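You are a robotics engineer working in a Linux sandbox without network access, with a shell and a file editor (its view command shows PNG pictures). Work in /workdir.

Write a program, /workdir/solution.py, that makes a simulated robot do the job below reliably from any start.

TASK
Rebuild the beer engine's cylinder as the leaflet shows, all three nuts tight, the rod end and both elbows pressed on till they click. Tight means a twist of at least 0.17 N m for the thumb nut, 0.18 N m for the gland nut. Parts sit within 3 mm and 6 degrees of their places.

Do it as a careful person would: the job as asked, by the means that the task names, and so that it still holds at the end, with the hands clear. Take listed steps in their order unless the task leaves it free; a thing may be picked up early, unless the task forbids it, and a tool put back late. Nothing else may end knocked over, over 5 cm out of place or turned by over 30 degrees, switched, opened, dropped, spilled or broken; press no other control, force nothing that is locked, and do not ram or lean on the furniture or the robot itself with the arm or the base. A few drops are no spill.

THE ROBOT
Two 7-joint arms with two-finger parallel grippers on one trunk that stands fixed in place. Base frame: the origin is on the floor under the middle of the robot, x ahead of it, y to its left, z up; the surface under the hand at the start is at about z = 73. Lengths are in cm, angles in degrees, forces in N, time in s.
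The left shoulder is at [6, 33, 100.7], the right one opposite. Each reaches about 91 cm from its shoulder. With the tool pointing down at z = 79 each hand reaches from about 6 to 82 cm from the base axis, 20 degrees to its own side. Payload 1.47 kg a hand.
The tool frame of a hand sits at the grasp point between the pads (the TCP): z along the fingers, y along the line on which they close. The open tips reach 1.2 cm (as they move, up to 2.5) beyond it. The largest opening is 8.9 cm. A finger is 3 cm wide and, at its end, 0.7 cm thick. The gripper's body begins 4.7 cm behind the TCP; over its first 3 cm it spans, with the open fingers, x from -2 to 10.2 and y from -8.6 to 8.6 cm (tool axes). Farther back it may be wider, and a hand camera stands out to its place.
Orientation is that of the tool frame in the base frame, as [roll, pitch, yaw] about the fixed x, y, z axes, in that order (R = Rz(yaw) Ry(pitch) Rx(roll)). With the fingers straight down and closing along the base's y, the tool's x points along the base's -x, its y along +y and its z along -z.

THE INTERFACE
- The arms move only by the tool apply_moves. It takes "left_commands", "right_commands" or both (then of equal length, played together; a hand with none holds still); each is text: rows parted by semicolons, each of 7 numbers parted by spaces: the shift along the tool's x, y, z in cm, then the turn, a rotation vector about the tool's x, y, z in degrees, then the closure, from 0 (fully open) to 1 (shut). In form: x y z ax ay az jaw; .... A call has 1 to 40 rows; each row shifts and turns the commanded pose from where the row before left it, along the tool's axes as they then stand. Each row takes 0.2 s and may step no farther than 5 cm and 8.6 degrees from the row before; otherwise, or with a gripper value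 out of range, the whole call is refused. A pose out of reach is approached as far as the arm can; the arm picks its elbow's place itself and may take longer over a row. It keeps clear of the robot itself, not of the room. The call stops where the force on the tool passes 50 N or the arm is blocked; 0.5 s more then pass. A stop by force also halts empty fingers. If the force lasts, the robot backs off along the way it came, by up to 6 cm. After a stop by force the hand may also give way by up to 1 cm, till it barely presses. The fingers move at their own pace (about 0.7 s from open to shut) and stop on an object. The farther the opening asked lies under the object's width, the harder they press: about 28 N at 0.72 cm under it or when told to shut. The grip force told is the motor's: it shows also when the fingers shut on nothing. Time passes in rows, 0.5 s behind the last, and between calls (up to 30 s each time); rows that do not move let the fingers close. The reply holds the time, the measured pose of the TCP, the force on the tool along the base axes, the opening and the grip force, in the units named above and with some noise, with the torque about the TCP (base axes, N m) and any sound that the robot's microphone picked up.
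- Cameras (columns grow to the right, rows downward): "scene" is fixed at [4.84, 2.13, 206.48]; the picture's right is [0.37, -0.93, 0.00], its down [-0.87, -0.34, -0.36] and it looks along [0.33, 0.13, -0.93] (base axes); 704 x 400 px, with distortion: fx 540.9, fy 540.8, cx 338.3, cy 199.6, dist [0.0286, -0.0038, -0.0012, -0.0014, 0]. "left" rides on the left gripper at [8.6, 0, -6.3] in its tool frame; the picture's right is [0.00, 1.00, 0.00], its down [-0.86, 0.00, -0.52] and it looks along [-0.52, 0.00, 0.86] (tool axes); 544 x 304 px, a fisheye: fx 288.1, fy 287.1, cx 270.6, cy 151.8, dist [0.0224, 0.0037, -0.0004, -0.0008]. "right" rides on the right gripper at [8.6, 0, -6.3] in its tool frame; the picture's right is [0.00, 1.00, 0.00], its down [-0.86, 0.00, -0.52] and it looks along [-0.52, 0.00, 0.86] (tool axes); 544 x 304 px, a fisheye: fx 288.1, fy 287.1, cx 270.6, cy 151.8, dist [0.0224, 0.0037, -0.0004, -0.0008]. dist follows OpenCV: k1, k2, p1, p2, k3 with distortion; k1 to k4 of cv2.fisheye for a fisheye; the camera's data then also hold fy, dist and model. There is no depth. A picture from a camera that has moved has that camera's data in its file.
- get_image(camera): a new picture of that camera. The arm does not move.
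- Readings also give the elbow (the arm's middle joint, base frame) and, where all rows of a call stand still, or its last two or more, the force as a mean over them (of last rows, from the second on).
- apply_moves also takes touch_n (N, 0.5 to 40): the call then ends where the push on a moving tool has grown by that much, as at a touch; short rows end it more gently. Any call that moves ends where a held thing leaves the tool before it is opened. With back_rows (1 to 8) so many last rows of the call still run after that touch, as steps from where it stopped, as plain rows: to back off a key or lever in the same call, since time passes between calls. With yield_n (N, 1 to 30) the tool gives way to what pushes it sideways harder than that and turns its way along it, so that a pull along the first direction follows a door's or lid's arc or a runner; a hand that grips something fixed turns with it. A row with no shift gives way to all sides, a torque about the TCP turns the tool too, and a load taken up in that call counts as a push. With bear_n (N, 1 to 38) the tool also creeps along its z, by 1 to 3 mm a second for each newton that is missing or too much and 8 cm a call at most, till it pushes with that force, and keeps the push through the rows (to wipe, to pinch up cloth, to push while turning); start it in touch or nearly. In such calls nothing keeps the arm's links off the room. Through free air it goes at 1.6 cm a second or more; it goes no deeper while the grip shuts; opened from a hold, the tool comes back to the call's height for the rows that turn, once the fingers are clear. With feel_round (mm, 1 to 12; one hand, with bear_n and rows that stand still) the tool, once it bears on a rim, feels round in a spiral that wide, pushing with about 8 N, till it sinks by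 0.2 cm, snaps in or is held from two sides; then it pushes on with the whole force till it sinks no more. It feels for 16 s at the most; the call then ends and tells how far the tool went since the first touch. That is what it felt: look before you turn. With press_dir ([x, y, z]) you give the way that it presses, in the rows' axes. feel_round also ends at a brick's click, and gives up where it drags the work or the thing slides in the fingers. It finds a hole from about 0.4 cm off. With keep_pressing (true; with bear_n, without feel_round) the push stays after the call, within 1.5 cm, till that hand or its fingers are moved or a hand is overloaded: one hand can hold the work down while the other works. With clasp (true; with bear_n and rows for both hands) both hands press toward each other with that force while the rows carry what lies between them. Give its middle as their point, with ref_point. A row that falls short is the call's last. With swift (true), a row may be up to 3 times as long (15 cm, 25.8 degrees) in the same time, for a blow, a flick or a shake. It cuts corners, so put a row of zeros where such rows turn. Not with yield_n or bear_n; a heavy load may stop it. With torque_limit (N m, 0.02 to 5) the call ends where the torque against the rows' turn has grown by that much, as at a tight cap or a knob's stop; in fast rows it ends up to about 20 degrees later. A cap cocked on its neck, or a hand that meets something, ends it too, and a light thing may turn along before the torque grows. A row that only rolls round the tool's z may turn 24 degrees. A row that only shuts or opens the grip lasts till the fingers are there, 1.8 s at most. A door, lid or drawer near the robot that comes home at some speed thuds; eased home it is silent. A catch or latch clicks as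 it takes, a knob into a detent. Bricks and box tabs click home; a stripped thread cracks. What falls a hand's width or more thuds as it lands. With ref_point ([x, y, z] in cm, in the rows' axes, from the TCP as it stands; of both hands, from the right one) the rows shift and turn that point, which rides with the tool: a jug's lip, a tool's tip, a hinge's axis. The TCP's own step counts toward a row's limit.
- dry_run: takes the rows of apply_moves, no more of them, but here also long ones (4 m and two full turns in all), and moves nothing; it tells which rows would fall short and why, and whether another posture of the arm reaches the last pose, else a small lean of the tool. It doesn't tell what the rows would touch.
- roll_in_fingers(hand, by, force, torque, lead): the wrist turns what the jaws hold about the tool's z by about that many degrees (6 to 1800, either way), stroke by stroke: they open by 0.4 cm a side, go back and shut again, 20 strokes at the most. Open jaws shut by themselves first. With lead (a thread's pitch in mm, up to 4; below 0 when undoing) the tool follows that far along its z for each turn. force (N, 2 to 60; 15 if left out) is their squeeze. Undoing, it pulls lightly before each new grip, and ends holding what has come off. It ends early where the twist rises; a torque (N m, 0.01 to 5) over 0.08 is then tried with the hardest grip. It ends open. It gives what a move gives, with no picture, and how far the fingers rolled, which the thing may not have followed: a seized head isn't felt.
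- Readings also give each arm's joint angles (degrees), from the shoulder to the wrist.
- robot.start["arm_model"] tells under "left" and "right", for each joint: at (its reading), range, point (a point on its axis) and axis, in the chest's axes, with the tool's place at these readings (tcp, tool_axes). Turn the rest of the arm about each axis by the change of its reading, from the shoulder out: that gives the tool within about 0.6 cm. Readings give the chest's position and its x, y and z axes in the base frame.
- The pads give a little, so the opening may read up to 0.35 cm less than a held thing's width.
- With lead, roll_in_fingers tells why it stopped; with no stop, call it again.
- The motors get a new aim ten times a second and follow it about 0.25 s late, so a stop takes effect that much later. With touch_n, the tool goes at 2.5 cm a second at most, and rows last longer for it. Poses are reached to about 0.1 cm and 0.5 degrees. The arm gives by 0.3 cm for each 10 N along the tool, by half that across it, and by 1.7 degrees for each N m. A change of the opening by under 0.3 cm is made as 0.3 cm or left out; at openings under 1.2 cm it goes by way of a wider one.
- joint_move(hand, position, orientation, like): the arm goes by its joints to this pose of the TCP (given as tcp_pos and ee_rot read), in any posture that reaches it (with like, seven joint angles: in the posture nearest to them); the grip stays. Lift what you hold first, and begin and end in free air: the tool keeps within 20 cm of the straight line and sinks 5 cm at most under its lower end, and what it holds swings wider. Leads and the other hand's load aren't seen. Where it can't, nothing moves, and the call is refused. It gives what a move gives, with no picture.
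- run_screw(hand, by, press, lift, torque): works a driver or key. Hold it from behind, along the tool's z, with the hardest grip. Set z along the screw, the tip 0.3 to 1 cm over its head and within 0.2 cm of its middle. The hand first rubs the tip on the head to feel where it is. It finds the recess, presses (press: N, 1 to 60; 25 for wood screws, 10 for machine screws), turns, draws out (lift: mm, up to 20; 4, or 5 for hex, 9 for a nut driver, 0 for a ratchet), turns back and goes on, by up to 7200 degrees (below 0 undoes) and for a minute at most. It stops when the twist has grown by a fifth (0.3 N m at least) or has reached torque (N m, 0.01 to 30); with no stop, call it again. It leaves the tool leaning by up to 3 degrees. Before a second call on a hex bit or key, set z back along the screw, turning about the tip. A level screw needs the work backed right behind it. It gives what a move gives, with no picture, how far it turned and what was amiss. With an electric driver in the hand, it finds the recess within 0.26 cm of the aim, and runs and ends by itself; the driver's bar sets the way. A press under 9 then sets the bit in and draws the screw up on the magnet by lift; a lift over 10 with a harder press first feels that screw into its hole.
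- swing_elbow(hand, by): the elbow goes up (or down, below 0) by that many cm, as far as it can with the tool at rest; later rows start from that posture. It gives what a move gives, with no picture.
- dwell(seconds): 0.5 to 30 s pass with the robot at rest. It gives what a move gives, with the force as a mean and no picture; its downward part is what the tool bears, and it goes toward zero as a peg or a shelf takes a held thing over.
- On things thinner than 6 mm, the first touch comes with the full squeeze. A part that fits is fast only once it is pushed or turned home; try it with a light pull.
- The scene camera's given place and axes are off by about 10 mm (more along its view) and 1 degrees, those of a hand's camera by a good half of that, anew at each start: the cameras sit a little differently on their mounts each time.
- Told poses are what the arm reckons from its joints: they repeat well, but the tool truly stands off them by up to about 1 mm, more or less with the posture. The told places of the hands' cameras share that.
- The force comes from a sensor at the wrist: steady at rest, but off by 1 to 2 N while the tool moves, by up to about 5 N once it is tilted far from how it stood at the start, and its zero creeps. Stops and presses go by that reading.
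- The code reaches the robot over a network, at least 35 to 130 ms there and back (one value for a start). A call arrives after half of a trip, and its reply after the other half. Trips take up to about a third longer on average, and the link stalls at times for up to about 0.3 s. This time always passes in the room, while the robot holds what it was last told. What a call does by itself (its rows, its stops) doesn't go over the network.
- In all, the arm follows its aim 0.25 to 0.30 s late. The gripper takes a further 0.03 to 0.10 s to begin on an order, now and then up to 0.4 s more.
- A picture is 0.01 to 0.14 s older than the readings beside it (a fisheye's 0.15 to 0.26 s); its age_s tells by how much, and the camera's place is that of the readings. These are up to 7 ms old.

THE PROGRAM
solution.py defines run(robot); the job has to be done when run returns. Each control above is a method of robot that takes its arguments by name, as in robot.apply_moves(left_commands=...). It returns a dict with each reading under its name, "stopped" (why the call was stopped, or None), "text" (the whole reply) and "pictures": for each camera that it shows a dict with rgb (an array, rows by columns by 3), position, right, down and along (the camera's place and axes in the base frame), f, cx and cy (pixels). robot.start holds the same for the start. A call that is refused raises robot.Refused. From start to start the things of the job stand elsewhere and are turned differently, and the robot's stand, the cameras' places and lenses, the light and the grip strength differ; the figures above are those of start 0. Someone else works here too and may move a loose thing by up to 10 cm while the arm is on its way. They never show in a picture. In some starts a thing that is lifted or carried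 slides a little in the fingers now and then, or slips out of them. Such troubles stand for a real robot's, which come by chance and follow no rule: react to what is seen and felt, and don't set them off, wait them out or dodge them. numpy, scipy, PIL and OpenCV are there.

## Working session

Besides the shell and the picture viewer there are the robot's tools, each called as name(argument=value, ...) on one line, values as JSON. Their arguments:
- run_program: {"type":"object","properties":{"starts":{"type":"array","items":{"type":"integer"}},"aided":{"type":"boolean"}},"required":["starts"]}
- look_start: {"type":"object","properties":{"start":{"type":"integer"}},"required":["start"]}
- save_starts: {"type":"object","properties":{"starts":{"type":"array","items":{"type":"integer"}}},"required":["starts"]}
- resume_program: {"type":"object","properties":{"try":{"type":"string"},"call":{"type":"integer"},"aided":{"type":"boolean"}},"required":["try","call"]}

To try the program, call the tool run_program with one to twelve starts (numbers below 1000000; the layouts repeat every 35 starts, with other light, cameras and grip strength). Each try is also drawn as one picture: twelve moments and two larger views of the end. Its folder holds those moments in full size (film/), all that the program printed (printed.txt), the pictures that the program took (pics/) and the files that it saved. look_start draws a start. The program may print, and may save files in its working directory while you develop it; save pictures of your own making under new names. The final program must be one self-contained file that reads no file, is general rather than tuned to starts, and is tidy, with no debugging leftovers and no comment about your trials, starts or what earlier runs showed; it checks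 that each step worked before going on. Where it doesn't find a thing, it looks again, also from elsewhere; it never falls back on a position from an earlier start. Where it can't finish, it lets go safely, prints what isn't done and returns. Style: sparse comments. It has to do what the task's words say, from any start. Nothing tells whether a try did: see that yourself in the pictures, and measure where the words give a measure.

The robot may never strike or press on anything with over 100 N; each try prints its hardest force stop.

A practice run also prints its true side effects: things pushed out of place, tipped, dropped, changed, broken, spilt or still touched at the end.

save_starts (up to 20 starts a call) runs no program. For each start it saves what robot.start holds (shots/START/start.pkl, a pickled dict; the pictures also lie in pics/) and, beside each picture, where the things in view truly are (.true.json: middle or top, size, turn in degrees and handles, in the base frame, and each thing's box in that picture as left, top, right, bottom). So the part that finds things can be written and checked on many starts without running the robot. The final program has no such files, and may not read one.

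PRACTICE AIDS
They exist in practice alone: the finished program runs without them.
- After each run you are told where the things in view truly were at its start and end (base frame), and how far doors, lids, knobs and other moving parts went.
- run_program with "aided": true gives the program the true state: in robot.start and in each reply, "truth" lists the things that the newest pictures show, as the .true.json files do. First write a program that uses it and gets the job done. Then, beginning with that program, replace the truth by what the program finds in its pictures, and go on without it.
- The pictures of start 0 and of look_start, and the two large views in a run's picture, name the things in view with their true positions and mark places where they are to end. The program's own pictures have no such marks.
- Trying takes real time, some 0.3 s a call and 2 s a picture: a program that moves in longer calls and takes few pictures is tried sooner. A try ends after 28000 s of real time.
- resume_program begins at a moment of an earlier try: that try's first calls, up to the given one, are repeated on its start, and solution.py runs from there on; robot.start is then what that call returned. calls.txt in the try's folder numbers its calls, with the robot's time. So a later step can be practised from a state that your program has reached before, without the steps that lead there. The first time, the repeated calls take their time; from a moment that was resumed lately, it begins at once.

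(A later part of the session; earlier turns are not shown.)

```bash
cd /workdir; cat src/j_handle.py src/k_nuts.py
```

```text
# ---------------------------------------------------------------- taking and seating parts

ROD_TIP = [Lathe([(17.5, 0.5), (20.82, 0.5), (PISTON_TALL, 0.33)], rims=[(20.82, 0.5)])]
HARDEST = 40.0


class Handler(Planner):
    def screens(self, part, near=None):
        """The things that may hide some of the part."""
        place = part.centre if near is None else near[:3, 3]
        return [(t.solids, t.pose) for t in self.things if t is not part and t.pose is not None and t.name != "barrel"
                and t is not self.leaflet and norm((t.centre - place)[:2]) < 12]

    def refit(self, part, shots):
        """Corrects a loose part's pose from near; False if it is not there."""
        pose = part.variants(part.pose)[0]
        guesses = [(pose, (0.4, 0.1, 4, 6), 0)]
        for rest in rests(part, 360):
            up, sunk = pose[:3, :3] @ rest[2, :3], BENCH + carry(rest, part.middle)[2] - part.centre[2]
            if between(up, UP) < 14 and abs(sunk) < 0.3:
                level = frame(part.centre + sunk * UP, swing(up, UP)) @ frame(-part.centre) @ pose
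                guesses.append((level, (0.4, 0.03, 0.2 if abs(pose[2, 2]) > 0.9 else 1, 5), 0.07))
        if self.standing(part):
            guesses = [(self.spout_way(shots, part, pose), (0.1, 0.03, 1.5, 8), 0)]
        fits = [judged_fit(shots, part, T, spread, reaches=(9, 7, 5, 4, 3, 2, 2, 1.5), screens=self.screens(part))
                for T, spread, _ in guesses]
        fit = fits[np.argmax([f.merit + bonus for f, (_, _, bonus) in zip(fits, guesses)])]
        if fit.count < 15 or fit.merit < (0.15 if part.name == "barrel" else 0.3):
            return False
        part.pose = fit.pose
        return True

    def standing(self, part):
        return part.name.endswith("elbow") and part.pose[2, 2] > 0.9

    def spout_way(self, shots, part, pose, widest=180):
        """The pose of a standing elbow, turned so that its spout covers the most of its colour."""
        yaws = np.arange(-widest, widest + 1, 2)
        spout = np.array([(-x, y, 2.5) for x in (1.2, 1.5, 1.8, 2.1) for y in (-0.35, -0.18, 0, 0.18, 0.35)])
        P = np.array([carry(pose @ spin(z=yaw), spout) for yaw in yaws])
        score = -abs(yaws) / 900
        for s in shots:
            uv, eye = s.pixel(P), carry(inv(pose), s.place()[:3, 3])
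            free = s.sees(uv) & ~hidden(part.solids[:1], carry(inv(pose), P).reshape(-1, 3), eye).reshape(P.shape[:2])
            colour = sample(tint(tones(s), LOOKS[part.name][0]).astype(np.float32), uv)
            score = score + np.where(free, colour, 0.4).mean(1) / len(shots)
        return pose @ spin(z=yaws[score.argmax()])

    def close_on(self, hand, part, grip, take):
        """Goes from the hovering pose to take and closes; False if the part is not between the fingers."""
        hand.go(take @ shift(z=-CLOSE))
        near = take @ shift(z=-0.6)
        reply = hand.follow(glide(hand.aim, near, step=0.4) + glide(near, take, step=0.15), still=1, touch_n=4)
        if not reply["stopped"] or hand.off(take)[0] < 0.25:
            hand.jaws(grip.width - SQUEEZES.get(part.name, 0.9))
            if max(-0.6, 0.2 - grip.width) < hand.opening - grip.width < 0.3 and hand.reading("grasp_force") > 1:
                hand.way = grip
                hand.held, hand.grip, hand.clasp = part, inv(hand.pose) @ take @ inv(grip.pose), hand.opening
                hand.grip[1, 3] = inv(grip.pose)[1, 3]
                part.pose = None
                return True
            hand.jaws(grip.gap)
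        hand.go(take @ shift(z=-HOVER))
        return False

    def grasp(self, part, move):
        """Looks at the part from near, closes on it and lifts it a little; False if that came to nothing."""
        hand, grip = move.hand, move.grip
        hand.other.park()
        hand.jaws(grip.gap)
        hand.travel(move.take @ shift(z=-HOVER))
        take, shots = move.take, []
        for distance in (HOVER, CLOSE):
            if shots:
                hand.go(take @ shift(z=-distance), still=2)
            shots.append(hand.shoot())
            there = self.refit(part, shots[-1:]) and (len(shots) == 1 or self.refit(part, shots))
            take = min((T @ grip.pose for T in part.variants(part.pose, 1)), key=lambda T: abs(T - move.take)[:3, :3].sum())
            if not there or norm(take[:3, 3] - move.take[:3, 3]) > 0.9 or between(take[:3, 1], move.take[:3, 1]) > 10:
                hand.go(move.take @ shift(z=-HOVER))
                if not there:
                    self.seek([part])
                return False
        if not self.close_on(hand, part, grip, take):
            return False
        hand.slide(3 * UP, still=1)
        hand.check_hold()
        return True

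    def look_at_hold(self, hand, shot):
        """Corrects how the part sits in the fingers: it can slide and turn in the plane of the pads."""
        part, pads = hand.held, (tip_reach(hand.opening) - 0.7) * UP
        if part.name.endswith("elbow") and hand.clasp < 2.2:
            hand.grip = inv(shot.tool) @ self.spout_way([shot], part, shot.tool @ hand.grip, 30)

        def held(x):
            return frame(pads + x[:3], turn((0, x[3], 0))) @ frame(-pads) @ hand.grip @ spin(z=x[4])

        view = inv(shot.place()) @ shot.tool
        sight = Sight(shot, part.solids, lambda x: view @ held(x), self.screens(part, shot.tool), part.name == "barrel")
        if part.name == "barrel":
            sight.image = glassy(shot)
        turning = 0 if part.round else 1
        kept = Fit([sight], np.zeros(5), (0.03, 0.02, 0.03, 0.5, 4 * turning), (4, 3, 2, 2, 1.5))
        slid = Fit([sight], np.zeros(5), (0.3, 0.02, 0.3, 6, 4 * turning), (10, 8, 6, 4, 3, 2, 2, 1.5))
        hand.grip = held((slid if slid.share > kept.share + 0.12 else kept).x)

    def look_at_seat(self, hand, shot, host):
        """The bottom end's frame as this hand now finds it, shifted to suit the thing that takes the part."""
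        held = [(hand.held.solids, shot.tool @ hand.grip)] if hand.held and hand.held.name != "barrel" else []
        base, reaches = hand.base, (4, 3, 2, 2, 1.5)
        fit = level_fit([shot], BOTTOM_END, base, (0.1, 0.1, 0.04, 0.2), reaches, screens=held + self.screens(self.base))
        if fit.count > 60 and fit.share > 0.35:
            base = fit.pose
        hosts = [p for p in self.parts if p.name == "top end" and not p.loose and p is not host]
        for host in hosts * bool(shot.tool[2, 3] > BENCH + 16 and apart(shot.tool, base) < 14) + [host] * bool(host):
            solids = ROD_TIP if host.name == "piston" else host.solids
            fit = level_fit([shot], solids, base @ inv(self.base.pose) @ host.pose, (0.1, 0.1, 0.02, 0.3 * (not host.round)),
                            reaches, screens=held + self.screens(host))
            if fit.count > 20 and fit.share > 0.35:
                base = fit.pose @ inv(host.pose) @ self.base.pose
        return base

    def lower(self, hand, goal, seat):
        """Lowers the part, slowly where it can catch, until it touches; gives the height left."""
        z, poses = hand.aim[2, 3] - goal[2, 3], []
        while z > seat.release - 0.12:
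            z -= 0.1 if any(-0.15 < z - edge < 0.65 for edge in (*seat.catches, seat.release)) else 0.4
            poses.append(above(goal, z))
        hand.follow(poses, still=2, touch_n=3)
        hand.check_hold()
        return hand.pose[2, 3] - goal[2, 3]

    def feel(self, hand, force=9):
        """Feels round for the hole on whose rim the part stands."""
        down = hand.pose[:3, :3].T @ -UP
        hand.play([hand.row()] * 2, bear_n=force, feel_round=3, press_dir=[round(float(v), 4) for v in down])
        hand.check_hold()

    def press(self, hand, home, limit=HARDEST, click=False):
        """Pushes straight down, giving way sideways, until the tool bears at the height home or it has clicked."""
        clicks = self.clicks
        for _ in range(50):
            push, left = hand.push, hand.pose[2, 3] - home
            if self.clicks > clicks or push[2] > limit or left < -0.35 or left < 0.1 and push[2] > 14 and not click:
                break
            step = min(np.clip(left, 0.2, 0.5), 0.025 * (limit + 4 - push[2]))
            if hand.slide((0.008 * push[0], 0.008 * push[1], -step), still=2)["stopped"]:
                break
        left = hand.pose[2, 3] - home
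        hand.relax()
        return self.clicks > clicks if click else left < 0.2

    def bring(self, move):
        """Carries the held part over its seat, aims it and lowers it past all catches; gives the tool's seated pose."""
        hand, seat = move.hand, move.seat
        for attempt in range(3):
            over = above(hand.base @ move.end @ inv(hand.grip), seat.rise + 1)
            if attempt:
                hand.slide((over[2, 3] - hand.aim[2, 3]) * UP, still=2)
            else:
                hand.travel(over)
            hand.check_hold()
            shot = hand.shoot()
            self.look_at_hold(hand, shot)
            goal = self.look_at_seat(hand, shot, seat.host) @ move.end @ inv(hand.grip)
            hand.settle(above(goal, seat.rise))
            hand.tare()
            if self.enter(hand, goal, seat):
                return goal
        raise Trouble(f"the {hand.held.name} does not go in")

    def enter(self, hand, goal, seat):
        inside = max(min(seat.catches, default=9) - 0.25, min(seat.release + 0.2, 0.4))
        for _ in range(len(seat.catches) + 1):
            height = self.lower(hand, goal, seat)
            if height < inside:
                return True
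            if seat.force and height < min(seat.catches) + 0.2:
                self.press(hand, goal[2, 3] + inside - 0.3, seat.force)
            if hand.pose[2, 3] - goal[2, 3] > max(height - 0.2, inside):
                self.feel(hand, seat.force or 9)
                hand.relax()
            if hand.pose[2, 3] - goal[2, 3] < inside:
                return True
            if hand.pose[2, 3] - goal[2, 3] > height - 0.15:
                return False
            goal[:2, 3] = hand.pose[:2, 3]
        return False

    def let_go(self, move):
        """Opens the fingers and backs off; the part is taken to be on its seat."""
        hand = move.hand
        hand.held.pose, hand.held = self.base.pose @ move.end, None
        hand.jaws(move.grip.slack)
        hand.slide(hand.pose[:3, 2] * -HOVER, 1, still=2)

    def deliver(self, part, seat):
        """Brings the part into its seat, by way of other places if need be; the hand still holds it."""
        for _ in range(9):
            move = self.next_move(part, seat)
            if self.grasp(part, move):
                goal = self.bring(move)
                if move.seat is seat:
                    return move, goal
                self.let_go(move)
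        raise Trouble(f"the {part.name} could not be taken")

    def look_near(self, hand, part):
        """A picture of a fitted part, from another pose if the present one shows too little of it."""
        P = part.balls()[::1 + len(part.skin) // 60, :3]
        P = P[P[:, 2] > part.centre[2]]
        screens = self.screens(part)

        def shown(T):
            return 1 - screened(screens, P, carry(T, CAMERA)).mean()

        enough = 0.85 if part.name.endswith("elbow") else 0.5
        if shown(hand.pose) < enough:
            yaws = lean_and_yaw(hand.pose)[1] + np.arange(-120, 121, 20)
            views = hand.viewpoints(part.centre, (17, 20), yaws, (-30, -15, 0, 15, 30))
            views.sort(key=lambda v: sum(hand.off(v[1])) / 100 - v[2] - 6 * min(shown(v[1]), enough + 0.1))
            for _, pose, _ in views[:3]:
                if shown(pose) > shown(hand.pose) and hand.plan(pose) is not None:
                    hand.travel(pose)
                    break
        return hand.shoot()

    def seated(self, hand, part):
        """Looks whether the part sits as its pose says."""
        shot = self.look_near(hand, part)
        pose = self.look_at_seat(hand, shot, None) @ inv(self.base.pose) @ part.pose
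        start = self.spout_way([shot], part, pose) if self.standing(part) else pose
        fit = judged_fit([shot], part, start, (0.05, 0.4, 3, 8), reaches=(8, 6, 4, 3, 2, 2, 1.5), screens=self.screens(part))
        fit.off = inv(pose) @ fit.pose
        return fit

    def tamp(self, part, opening, top, click=False):
        """Presses a part home with the finger tips, which stand that far apart; top is the height of its upper face."""
        best = None
        pose = inv(self.base.pose) @ part.pose
        for hand in self.workers:
            for pitch in (0, 15, -15, 30, -34, 40, 50, 66):
                for yaw in (0,) if part.round else range(0, 360, 30):
                    grip = Grip(opening, top * UP, yaw, pitch, (-1.4 * np.sign(pitch), 0), abs(pitch) / 45, 0)
                    score, tool = self.takes(hand, part, grip, [hand.base @ pose])
                    if score[0] - grip.cost > (BARRED / 2 if best is None else best[0]):
                        best = score[0] - grip.cost, hand, tool[0]
        if best is None:
            raise Trouble(f"no way to press the {part.name}")
        _, hand, tool = best
        hand.other.park()
        hand.jaws(opening)
        hand.travel(above(tool, 1.8) @ shift(z=-HOVER))
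        tool = self.look_at_seat(hand, hand.shoot(), None) @ inv(hand.base) @ tool
        hand.go(above(tool, 1.8), 1)
        hand.tare()
        hand.go(tool, 0.15, still=2, touch_n=3)
        home = self.press(hand, tool[2, 3], click=click)
        hand.go(above(tool, 1.8))
        hand.go(above(tool, 1.8) @ shift(z=-HOVER), still=2)
        return hand, home

    def retake(self, part, seat):
        """Takes hold of a part that sits on its seat; gives the move and the tool's pose."""
        move = self.choose(part, seat)
        if move is None:
            raise Trouble(f"no grip for the {part.name}")
        hand, place = move.hand, (move.end if part.round else inv(self.base.pose) @ part.pose) @ move.grip.pose
        hand.other.park()
        hand.jaws(move.grip.gap)
        hand.travel(hand.base @ place @ shift(z=-HOVER))
        take = self.look_at_seat(hand, hand.shoot(), None) @ place
        hand.tare()
        if not self.close_on(hand, part, move.grip, take):
            raise Trouble(f"the {part.name} is not on its seat")
        return move, take

    def set_down(self, hand):
        """Puts what the hand holds on a free place."""
        part, best = hand.held, None
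        poses = [spot @ T for spot in self.free_spots(part) for T in rests(part, 30)]
        seats = [Seat(poses)] if poses else []
        for seat in seats + ([self.holes(part)] if part.name.endswith("elbow") else []):
            score, end = self.seats(hand, part, hand.way, seat)
            if score > (BARRED / 2 if best is None else best.score):
                best = Move(score, hand, hand.way, None, seat, end)
        if best is None:
            raise Trouble(f"no place to put the {part.name} down")
        self.bring(best)
        self.let_go(best)

    def draw_off(self, hand):
        """Lifts the hand straight up, with what it holds, until that is clear of the cylinder."""
        hand.play([hand.row()] * 3)
        if hand.held and not hand.holds():
            hand.held.pose, hand.held = frame((*hand.pose[:2, 3], BENCH)), None
            return
        if hand.held:
            pose = hand.pose @ hand.grip
            fitted = [t.balls() for t in self.things if t.pose is not None and not t.loose and t is not self.leaflet]
            balls = np.vstack(fitted)
            under = balls[cdist(balls[:, :2], pose[None, :2, 3])[:, 0] < np.hypot(*hand.held.skin[:, :2].T).max()]
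            rise = max([BENCH + 1, *under[:, 2]]) + 1.5 - hand.held.balls(pose)[:, 2].min()
            if rise > 0:
                hand.slide(rise * UP, still=2, touch_n=30)

    def recover(self):
        """Empties the hands after a mishap, and looks for what they have lost."""
        for hand in self.hands:
            part = hand.held
            self.draw_off(hand)
            if hand.held:
                self.set_down(hand)
            elif part:
                hand.jaws(max(hand.way.gap, hand.opening))
                hand.slide(hand.pose[:3, 2] * -3, 1, still=2, touch_n=10)
                self.seek([part])


# ---------------------------------------------------------------- turning nuts

TIGHT = 0.28


class Winder:
    """Turns the nut that a hand holds clockwise, in strokes about the nut's upright axis."""

    def __init__(self, move, goal, lead):
        self.hand, self.grip, self.span, self.lead = move.hand, move.grip, max(move.seat.rolls), lead
        self.axis = frame((goal @ self.hand.grip)[:3, 3])
        self.start = inv(self.axis) @ above(goal, self.hand.aim[2, 3] - goal[2, 3])
        self.roll = self.turned = 0.0

    def pose(self, roll, turned):
        return self.axis @ shift(z=-min(self.lead * turned / 360, 0.6)) @ spin(z=-roll) @ self.start

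    def twist(self):
        arm = self.hand.pose[:3, 3] - self.axis[:3, 3]
        return self.hand.reading("moment")[2] - self.hand.idle_twist + np.cross(arm / 100, self.hand.push)[2]

    def go_back(self):
        hand, slack = self.hand, self.grip.width + 0.7
        rolls = np.linspace(self.roll, -self.span, 2 + int((self.roll + self.span) / 22))[1:]
        back = hand.rows([self.pose(roll, self.turned) for roll in rolls], hand.aim, slack)
        hand.play([hand.row(opening=slack)] + back + [hand.row(opening=slack), hand.row()], swift=True)
        hand.check_hold()
        self.roll = -self.span

    def advance(self, by, **how):
        steps = np.linspace(0, by, 2 + int(by / 7.8))[1:]
        reply = self.hand.follow([self.pose(self.roll + a, self.turned + a) for a in steps], **how)
        gone = by + wrap(heading(self.pose(self.roll + by, 0)[:3, 1]) - heading(self.hand.pose[:3, 1])) * bool(reply["stopped"])
        self.roll, self.turned = self.roll + gone, self.turned + gone
        return reply

    def wind(self, most):
        """Turns until the nut is tight (True) or has gone that many degrees in all."""
        wary = 0
        while self.turned < most:
            if self.roll > self.span - 3:
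                self.go_back()
            if wary:
                self.advance(3, still=2)
                wary -= 1
            elif self.advance(self.span - self.roll, still=1, torque_limit=0.15)["stopped"]:
                wary = 8
            twist = self.twist()
            if twist > TIGHT:
                self.hand.play([self.hand.row()] * 2)
                if self.twist() > TIGHT - 0.05:
                    return True
            wary = max(wary, 5 * (twist > 0.13))
        return False

    def caught(self):
        """Whether the thread holds against a light pull."""
        hand = self.hand
        before = hand.push[2]
        hand.slide(0.25 * UP, still=2)
        holds = hand.push[2] < before - 3
        hand.slide(-0.25 * UP, still=1)
        return holds
```

```bash
cd /workdir; cat src/l_job.py; cat dev/m2.py dev/logger.py dev/build.sh dev/ed.py
```

```text
# ---------------------------------------------------------------- the job

FLOOR, BARREL_FOOT, UPPER_SEAL, TOP_FOOT = 3.2, 3.27, 14.4, 15.12
BARREL_TOP, TOP_FACE, BOSS, ROD_TOP = 15.05, 16.45, 19.5, 24.2


def seat_at(z, edges=(), x=0.0, y=0.0, **how):
    """A seat for a part's foot at height z; edges are the heights of its foot at which it can catch."""
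    return Seat([shift(x, y, z)], [edge - z for edge in edges], **how)


class Job(Handler):
    def loose(self, name):
        """The part of that name that lies handiest."""
        parts = [p for p in self.parts if p.name == name and p.loose]
        return min(parts, key=lambda p: (p.centre[2] < BENCH + 1.2, norm(p.centre - self.base.centre)))

    def fitted(self, name):
        return next(p for p in self.parts if p.name == name and not p.loose)

    def put(self, part, seat):
        move, goal = self.deliver(part, seat)
        if seat.force:
            self.press(move.hand, goal[2, 3])
        self.let_go(move)
        self.seated(move.hand, part)

    def clear_the_way(self):
        for part in sorted(self.parts, key=lambda p: -p.centre[2]):
            for _ in range(3):
                move = self.in_the_way(part) and self.move_aside(part, [(h, g, -g.cost) for g in grips(part) for h in self.workers])
                if not move:
                    break
                if self.grasp(part, move):
                    self.bring(move)
                    self.let_go(move)
                    break

    def lower_seal(self, part):
        move, _ = self.deliver(part, seat_at(FLOOR, release=0.25))
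        self.let_go(move)
        hand, _ = self.tamp(part, 5.05, 0.7)
        self.seated(hand, part)

    def valve(self, part):
        self.put(part, seat_at(1.8, [FLOOR], force=24))

    def barrel(self, part):
        self.put(part, seat_at(BARREL_FOOT, [FLOOR + 0.7], force=24))

    def piston(self, part):
        self.put(part, seat_at(FLOOR, [BARREL_TOP]))

    def flap(self, part):
        self.put(part, seat_at(6.0, [ROD_TOP], release=13.0, host=self.fitted("piston")))

    def upper_seal(self, part):
        move, _ = self.deliver(part, seat_at(UPPER_SEAL, [BARREL_TOP + 0.15], rise=ROD_TOP + 0.5 - UPPER_SEAL))
        self.let_go(move)
        hand, _ = self.tamp(part, 5.05, 0.7)
        self.seated(hand, part)

    def top_end(self, part):
        move, goal = self.deliver(part, seat_at(TOP_FOOT, [ROD_TOP, TIE_TOP]))
        self.lower(move.hand, goal, move.seat)
        self.press(move.hand, goal[2, 3], 25)
        self.let_go(move)
        self.seated(move.hand, part)

    def nut_seat(self, y, z):
        return seat_at(z, [TIE_TOP], y=y, rolls=(0, -42, -21, 21, 42), allows=lambda grip: abs(grip.pitch) <= 30)

    def start_thread(self, move, goal, lead):
        for _ in range(3):
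            winder = Winder(move, goal, lead)
            move.hand.slide(-0.08 * UP)
            winder.wind(400)
            if winder.caught():
                return winder
            move.hand.follow(glide(move.hand.aim, winder.pose(0, winder.turned)))
            self.press(move.hand, move.hand.pose[2, 3] - 0.5, 8)
        raise Trouble(f"the {move.hand.held.name} does not catch its thread")

    def thumb_nut(self, part, y, most):
        move, goal = self.deliver(part, self.nut_seat(y, 17.05))
        tight = self.start_thread(move, goal, 0.1).wind(most)
        move.end = shift(z=-0.55) @ move.end
        self.let_go(move)
        self.seated(move.hand, part)
        return tight

    def first_nut(self, part):
        self.thumb_nut(part, TIE_APART, 1800)

    def second_nut(self, part):
        self.thumb_nut(part, -TIE_APART, 3400)

    def tighten(self, part):
        """Takes a thumb nut on its rod again and turns it tight; gives how far it still went."""
        pose = inv(self.base.pose) @ part.pose
        move, take = self.retake(part, self.nut_seat(pose[1, 3], pose[2, 3]))
        winder = Winder(move, take, 0.03)
        tight = winder.wind(2600)
        self.let_go(move)
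        if not tight:
            raise Trouble("a thumb nut does not come tight")
        return winder.turned

    def tighten_both(self):
        nuts = sorted((p for p in self.parts if p.name == "thumb nut"), key=lambda p: -carry(inv(self.base.pose), p.centre)[1])
        for k in range(6):
            if self.tighten(nuts[k % 2]) < 30:
                return
        raise Trouble("the thumb nuts keep turning")

    def rod_seal(self, part):
        move, goal = self.deliver(part, seat_at(BOSS - 0.4, [ROD_TOP], host=self.fitted("piston"), force=24))
        move.hand.jaws(move.grip.width - 0.9)
        self.press(move.hand, goal[2, 3], 30)
        self.let_go(move)
        self.seated(move.hand, part)

    def gland_nut(self, part):
        seat = seat_at(18.9, [ROD_TOP - 1.5], host=self.fitted("piston"), rolls=(0, -70, -35, 35, 70), rise=5.9)
        move, goal = self.deliver(part, seat)
        self.press(move.hand, goal[2, 3], 25)
        tight = self.start_thread(move, goal, 0.15).wind(3000)
        move.end = shift(z=-0.5) @ move.end
        self.let_go(move)
        self.seated(move.hand, part)

    def click_home(self, part, top):
        for _ in range(2):
            hand, clicked = self.tamp(part, 0, top, click=True)
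            if clicked:
                return hand
        raise Trouble(f"the {part.name} does not click")

    def aim_spout(self, hand, part, seat, within):
        """Turns a seated elbow until its spout points the right way."""
        for _ in range(4):
            yaw = heading(self.seated(hand, part).off[:3, 0])
            if abs(yaw) < within:
                return
            part.pose = part.pose @ spin(z=yaw)
            move, take = self.retake(part, seat)
            hand, axis = move.hand, frame((take @ move.hand.grip)[:3, 3])
            hand.follow([axis @ spin(z=-a) @ inv(axis) @ hand.aim for a in np.linspace(0, yaw, 2 + int(abs(yaw) / 3))[1:]],
                        still=2, torque_limit=0.4)
            self.let_go(move)
        raise Trouble(f"the {part.name} points the wrong way")

    def elbow_seat(self, x, face, host=None):
        return seat_at(face - STEM + 0.05, [face], x=x, host=host, force=6, allows=lambda grip: grip.low > STEM + 0.1)

    def elbow(self, part, x, face, host=None):
        seat, clicks = self.elbow_seat(x, face, host), self.clicks
        move, goal = self.deliver(part, seat)
        self.press(move.hand, goal[2, 3], 4)
        self.let_go(move)
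        self.aim_spout(move.hand, part, seat, 2.2 if self.clicks == clicks else 6)
        if self.clicks == clicks:
            self.aim_spout(self.click_home(part, 3.29), part, seat, 6)

    def outlet_elbow(self, part):
        self.elbow(part, OUTLET_X, TOP_FACE, self.fitted("top end"))

    def inlet_elbow(self, part):
        self.elbow(part, INLET_X, SEAT)

    def rod_end(self, part):
        clicks = self.clicks
        move, goal = self.deliver(part, seat_at(ROD_TOP - 1.2, [ROD_TOP], host=self.fitted("piston"), force=24))
        if self.clicks == clicks:
            self.press(move.hand, goal[2, 3], 28, click=True)
        self.let_go(move)
        self.seated(move.hand if self.clicks > clicks else self.click_home(part, 3.6), part)

    def steps(self):
        return [("barrel seal", self.lower_seal), ("inlet valve", self.valve), ("barrel", self.barrel),
                ("piston", self.piston), ("piston flap", self.flap), ("barrel seal", self.upper_seal),
                ("top end", self.top_end), ("thumb nut", self.first_nut), ("thumb nut", self.second_nut),
                (None, self.tighten_both), ("rod seal", self.rod_seal), ("gland nut", self.gland_nut),
                ("inlet elbow", self.inlet_elbow), ("outlet elbow", self.outlet_elbow), ("rod end", self.rod_end)]

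    def do(self, name, step):
        part = name and self.loose(name)
        for attempts_left in (3, 2, 1, 0):
            try:
                if part:
                    step(part)
                    part.loose = False
                else:
                    step()
                return
            except (Trouble, self.robot.Refused) as trouble:
                print(f"{step.__name__}: {trouble}")
                if not attempts_left:
                    raise
                self.recover()


def run(robot):
    cell = Job(robot)
    cell.done = 0
    if STATE:
        load_state(cell, STATE)
    else:
        cell.survey()
        cell.clear_the_way()
        save_state(cell, "00")
    for name, step in cell.steps()[cell.done:]:
        note("#", step.__name__)
        cell.do(name, step)
        cell.done += 1
        save_state(cell, "%02d" % cell.done)
    for hand in cell.hands:
        hand.park()
    print("all done", cell.clicks)


class Logged:
    def __init__(self, robot):
        self._r, self.start, self.Refused, self.log = robot, robot.start, robot.Refused, [("start", {}, robot.start)]

    def __getattr__(self, name):
        def call(**k):
            try:
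                r = getattr(self._r, name)(**k)
            except self.Refused as e:
                self.log.append((name, k, str(e)))
                raise
            keep = dict(r)
            if name != "get_image":
                keep.pop("pictures", None)
            self.log.append((name, k, keep))
            if r.get("truth"):
                DEV["last"] = r["truth"]
            odd = [l for l in r["text"].split("\n") if not l.startswith(("left_", "right_", "time", "chest", "left joints", "right joints")) and l.strip()]
            if name != "get_image" and odd:
                note("  ~", " | ".join(odd).replace("the force on the tool changed by as much as was asked; the commanded pose now lies on the row's line, as far along as the tool got", "TOUCH").replace("the torque grew by the amount asked; the commanded pose is now the measured one", "TORQUE").replace(" (left hand)", "").replace(" (right hand)", "").replace("apply_moves ", "")[:300])
            return r
        return call


DEV = {"truth": {}, "fits": [], "notes": [], "base": 0}
VERBOSE = True


def note(*a):
    import io
    f = io.StringIO()
    print(f"[{DEV['base'] + len(DEV['robot'].log) - 1}]", *a, file=f)
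    open("notes.txt", "a").write(f.getvalue())


def _wrap(cls, name, after):
    old = getattr(cls, name)

    def new(self, *a, **k):
        r = old(self, *a, **k)
        after(self, r, *a, **k)
        return r
    setattr(cls, name, new)


_Fit_init = Fit.__init__


def _fit_init(self, sights, *a, **k):
    _Fit_init(self, sights, *a, **k)
    import sys
    f = sys._getframe(1)
    names = []
    while f and len(names) < 6:
        names.append(f.f_code.co_name)
        f = f.f_back
    if not {"sighting", "calibrate", "spot_bottom_end", "survey", "tumbled_fit"} & set(names):
        tag = [n for n in names if n not in ("free_fit", "judged_fit", "level_fit", "new", "<genexpr>", "<listcomp>")][0]
        for s in sights:
            if len(s.P):
                DEV["fits"].append((DEV["base"] + len(DEV["robot"].log) - 1, tag, getattr(s.shot, "call", 0),
                                    s.shot.lens(carry(s.relative(self.x), s.P)).astype(np.float32), self.share))
        note("  fit", tag, self.x.round(2), "n", self.count, "share %.2f" % self.share)


Fit.__init__ = _fit_init
_wrap(Hand, "shoot", lambda self, r: setattr(r, "call", DEV["base"] + len(DEV["robot"].log) - 1))


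def save_state(cell, tag):
    import pickle
    n = DEV["base"] + len(DEV["robot"].log) - 1
    keep = {k: v for k, v in cell.__dict__.items() if k not in ("robot", "reply")}
    robot, reply = cell.robot, cell.reply
    cell.robot = cell.reply = None
    state = {"n": n, "model": robot.start["arm_model"], "hands": [{k: v for k, v in h.__dict__.items() if k not in ("cell", "chain", "held", "way")} for h in cell.hands],
             "things": [{k: v for k, v in t.__dict__.items() if k not in ("solids", "skin", "core", "middle")} for t in cell.things],
             "workers": [h.name for h in cell.workers], "floor": cell.floor, "top": np.packbits(cell.top), "origin": cell.plan.origin,
             "extra": {k: v for k, v in keep.items() if k in ("done", "clicks")}}
    cell.robot, cell.reply = robot, reply
    pickle.dump(state, open(f"state_{tag}.pkl", "wb"))
    note("== state", tag)


def load_state(cell, blob):
    import pickle, base64, zlib
    state = pickle.loads(zlib.decompress(base64.b64decode(blob)))
    DEV["base"] = state["n"]
    for h, d in zip(cell.hands, state["hands"]):
        h.__dict__.update(d)
        if "aim" not in d: h.aim = h.pose
    for t, d in zip(cell.things, state["things"]):
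        t.__dict__.update(d)
    cell.workers = [h for h in cell.hands if h.name in state["workers"]]
    cell.floor = state["floor"]
    cell.plan = Plan(state["origin"], (-36, 34), (-42, 58), 0.2)
    cell.top = np.unpackbits(state["top"])[:cell.plan.P[..., 0].size].reshape(cell.plan.P.shape[:2])
    cell.__dict__.update(state["extra"])


_run = run


def run(robot):
    import pickle, time, traceback
    np.set_printoptions(precision=2, suppress=True, linewidth=170)
    r = DEV["robot"] = Logged(robot)
    if STATE:
        import base64, zlib
        r.start = dict(r.start, arm_model=pickle.loads(zlib.decompress(base64.b64decode(STATE)))["model"])
        r.log[0] = ("start", {}, r.start)
    DEV["last"] = r.start.get("truth") or []
    t = time.time(); c = time.process_time()
    try:
        _run(r)
    except Exception:
        note(traceback.format_exc()); print(traceback.format_exc().splitlines()[-1])
    finally:
        pickle.dump(r.log, open("log.pkl", "wb"))
        pickle.dump((DEV["base"], DEV["fits"]), open("fits.pkl", "wb"))
        print("real %.0f cpu %.0f" % (time.time() - t, time.process_time() - c))


def true(name):
    return [(t["centre"], t["foot_top_z"], t["yaw"], t["tilt"], t["size"]) for t in DEV.get("last", []) if t["name"].endswith(name)]


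def rel(cell, name, near=None):
    B = inv(cell.base.pose)
    if not true(name): return "unseen"
    t = min(true(name), key=lambda t: norm(np.array(t[0]) - near))
    p = carry(B, t[0])
    return "(%.1f,%.1f,%.1f-%.1f y%.0f t%.0f)" % (p[0], p[1], t[1][0] - 73, t[1][1] - 73, wrap(t[2] - heading(cell.base.pose[:3, 0])), t[3])


def _hold_error(hand):
    if hand.held is None or not true(hand.held.name): return ""
    c = carry(hand.pose @ hand.grip, hand.held.middle)
    t = min(true(hand.held.name), key=lambda t: norm(np.array(t[0]) - c))
    return f"err {(np.array(t[0]) - c).round(2)} tilt {t[3]:.0f}/{between((hand.pose @ hand.grip)[:3, 2], UP):.0f}"


_wrap(Handler, "next_move", lambda self, m, part, seat: note("move", part.name, m.hand.name, "p%.0f w%.1f s%.1f" % (m.grip.pitch, m.grip.width, m.score), "" if m.seat is seat else f"via {m.end[:3, 3].round(1)}"))
_wrap(Handler, "close_on", lambda self, r, hand, *a: note("close", r, hand.opening, hand.reading("grasp_force"), _hold_error(hand)))
_wrap(Handler, "look_at_hold", lambda self, r, hand, *a: note("hold", _hold_error(hand)))
_wrap(Handler, "lower", lambda self, r, hand, *a: note("lower %.2f" % r, hand.push, _hold_error(hand)))
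_wrap(Handler, "feel", lambda self, r, hand, *a: note("feel", hand.pose[:3, 3], hand.push, _hold_error(hand)))
_wrap(Handler, "seated", lambda self, r, hand, part, *a, **k: note("seated", part.name, rel(self, part.name, part.centre), "saw", r.off[:3, 3].round(2), "tilt %.0f yaw %.1f merit %.2f n %d" % (between(r.off[:3, 2], UP), heading(r.off[:3, 0]), r.merit, r.count)))
_wrap(Winder, "wind", lambda self, r, most: note("wind", r, "%.0f twist %.2f" % (self.turned, self.twist()), _hold_error(self.hand)))
_wrap(Winder, "caught", lambda self, r: note("caught", r))
_press = Handler.press


def _traced(self, hand, home, *a, **k):
    n = len(DEV["robot"].log)
    r = _press(self, hand, home, *a, **k)
    rs = [x[2] for x in DEV["robot"].log[n:] if x[0] == "apply_moves"]
    note("press", r, " ".join("%.2f:%.0f" % (x[hand.name + "_tcp_pos"][2] - home, x[hand.name + "_wrist_force"][2] - hand.idle_force[2]) for x in rs), _hold_error(hand))
    return r


Handler.press = _traced
_follow = Hand.follow


def _tfollow(self, poses, *a, **k):
    r = _follow(self, poses, *a, **k)
    if k.get("torque_limit") == 0.4:
        note("turned", self.reading("moment"), self.push)
    return r


Hand.follow = _tfollow
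_wrap(Cell, "seek", lambda self, r, parts: parts and note("sought", [(p.name, carry(inv(self.base.pose), p.centre).round(1), round(between(p.pose[:3, 2], UP)), rel(self, p.name, p.centre)) for p in parts]))
_print = print


def print(*a, **k):
    _print(*a, **k)
    if "file" not in k:
        note("!!", *a)
#!/bin/bash
# build.sh main.py [final | state.pkl]
cd /workdir
cat src/[a-y]_*.py $1 > solution.py
if [ "$2" != final ]; then
  cat dev/logger.py >> solution.py
  python3 -c "
import sys,zlib,base64,pickle
f='$2'
print('STATE =',repr(base64.b64encode(zlib.compress(open(f,'rb').read())).decode() if f else None))
if f: print('resume at call',pickle.load(open(f,'rb'))['n'],file=sys.stderr)" >> solution.py
fi
python3 -m py_compile solution.py && wc -l solution.py
def sub(f,a,b,n=1):
    f=f if '/' in f else __import__('glob').glob(f'/workdir/src/{f}_*.py')[0]
    s=open(f).read(); assert s.count(a)>=1,(f,a); open(f,'w').write(s.replace(a,b) if n==0 else s.replace(a,b,n))
```

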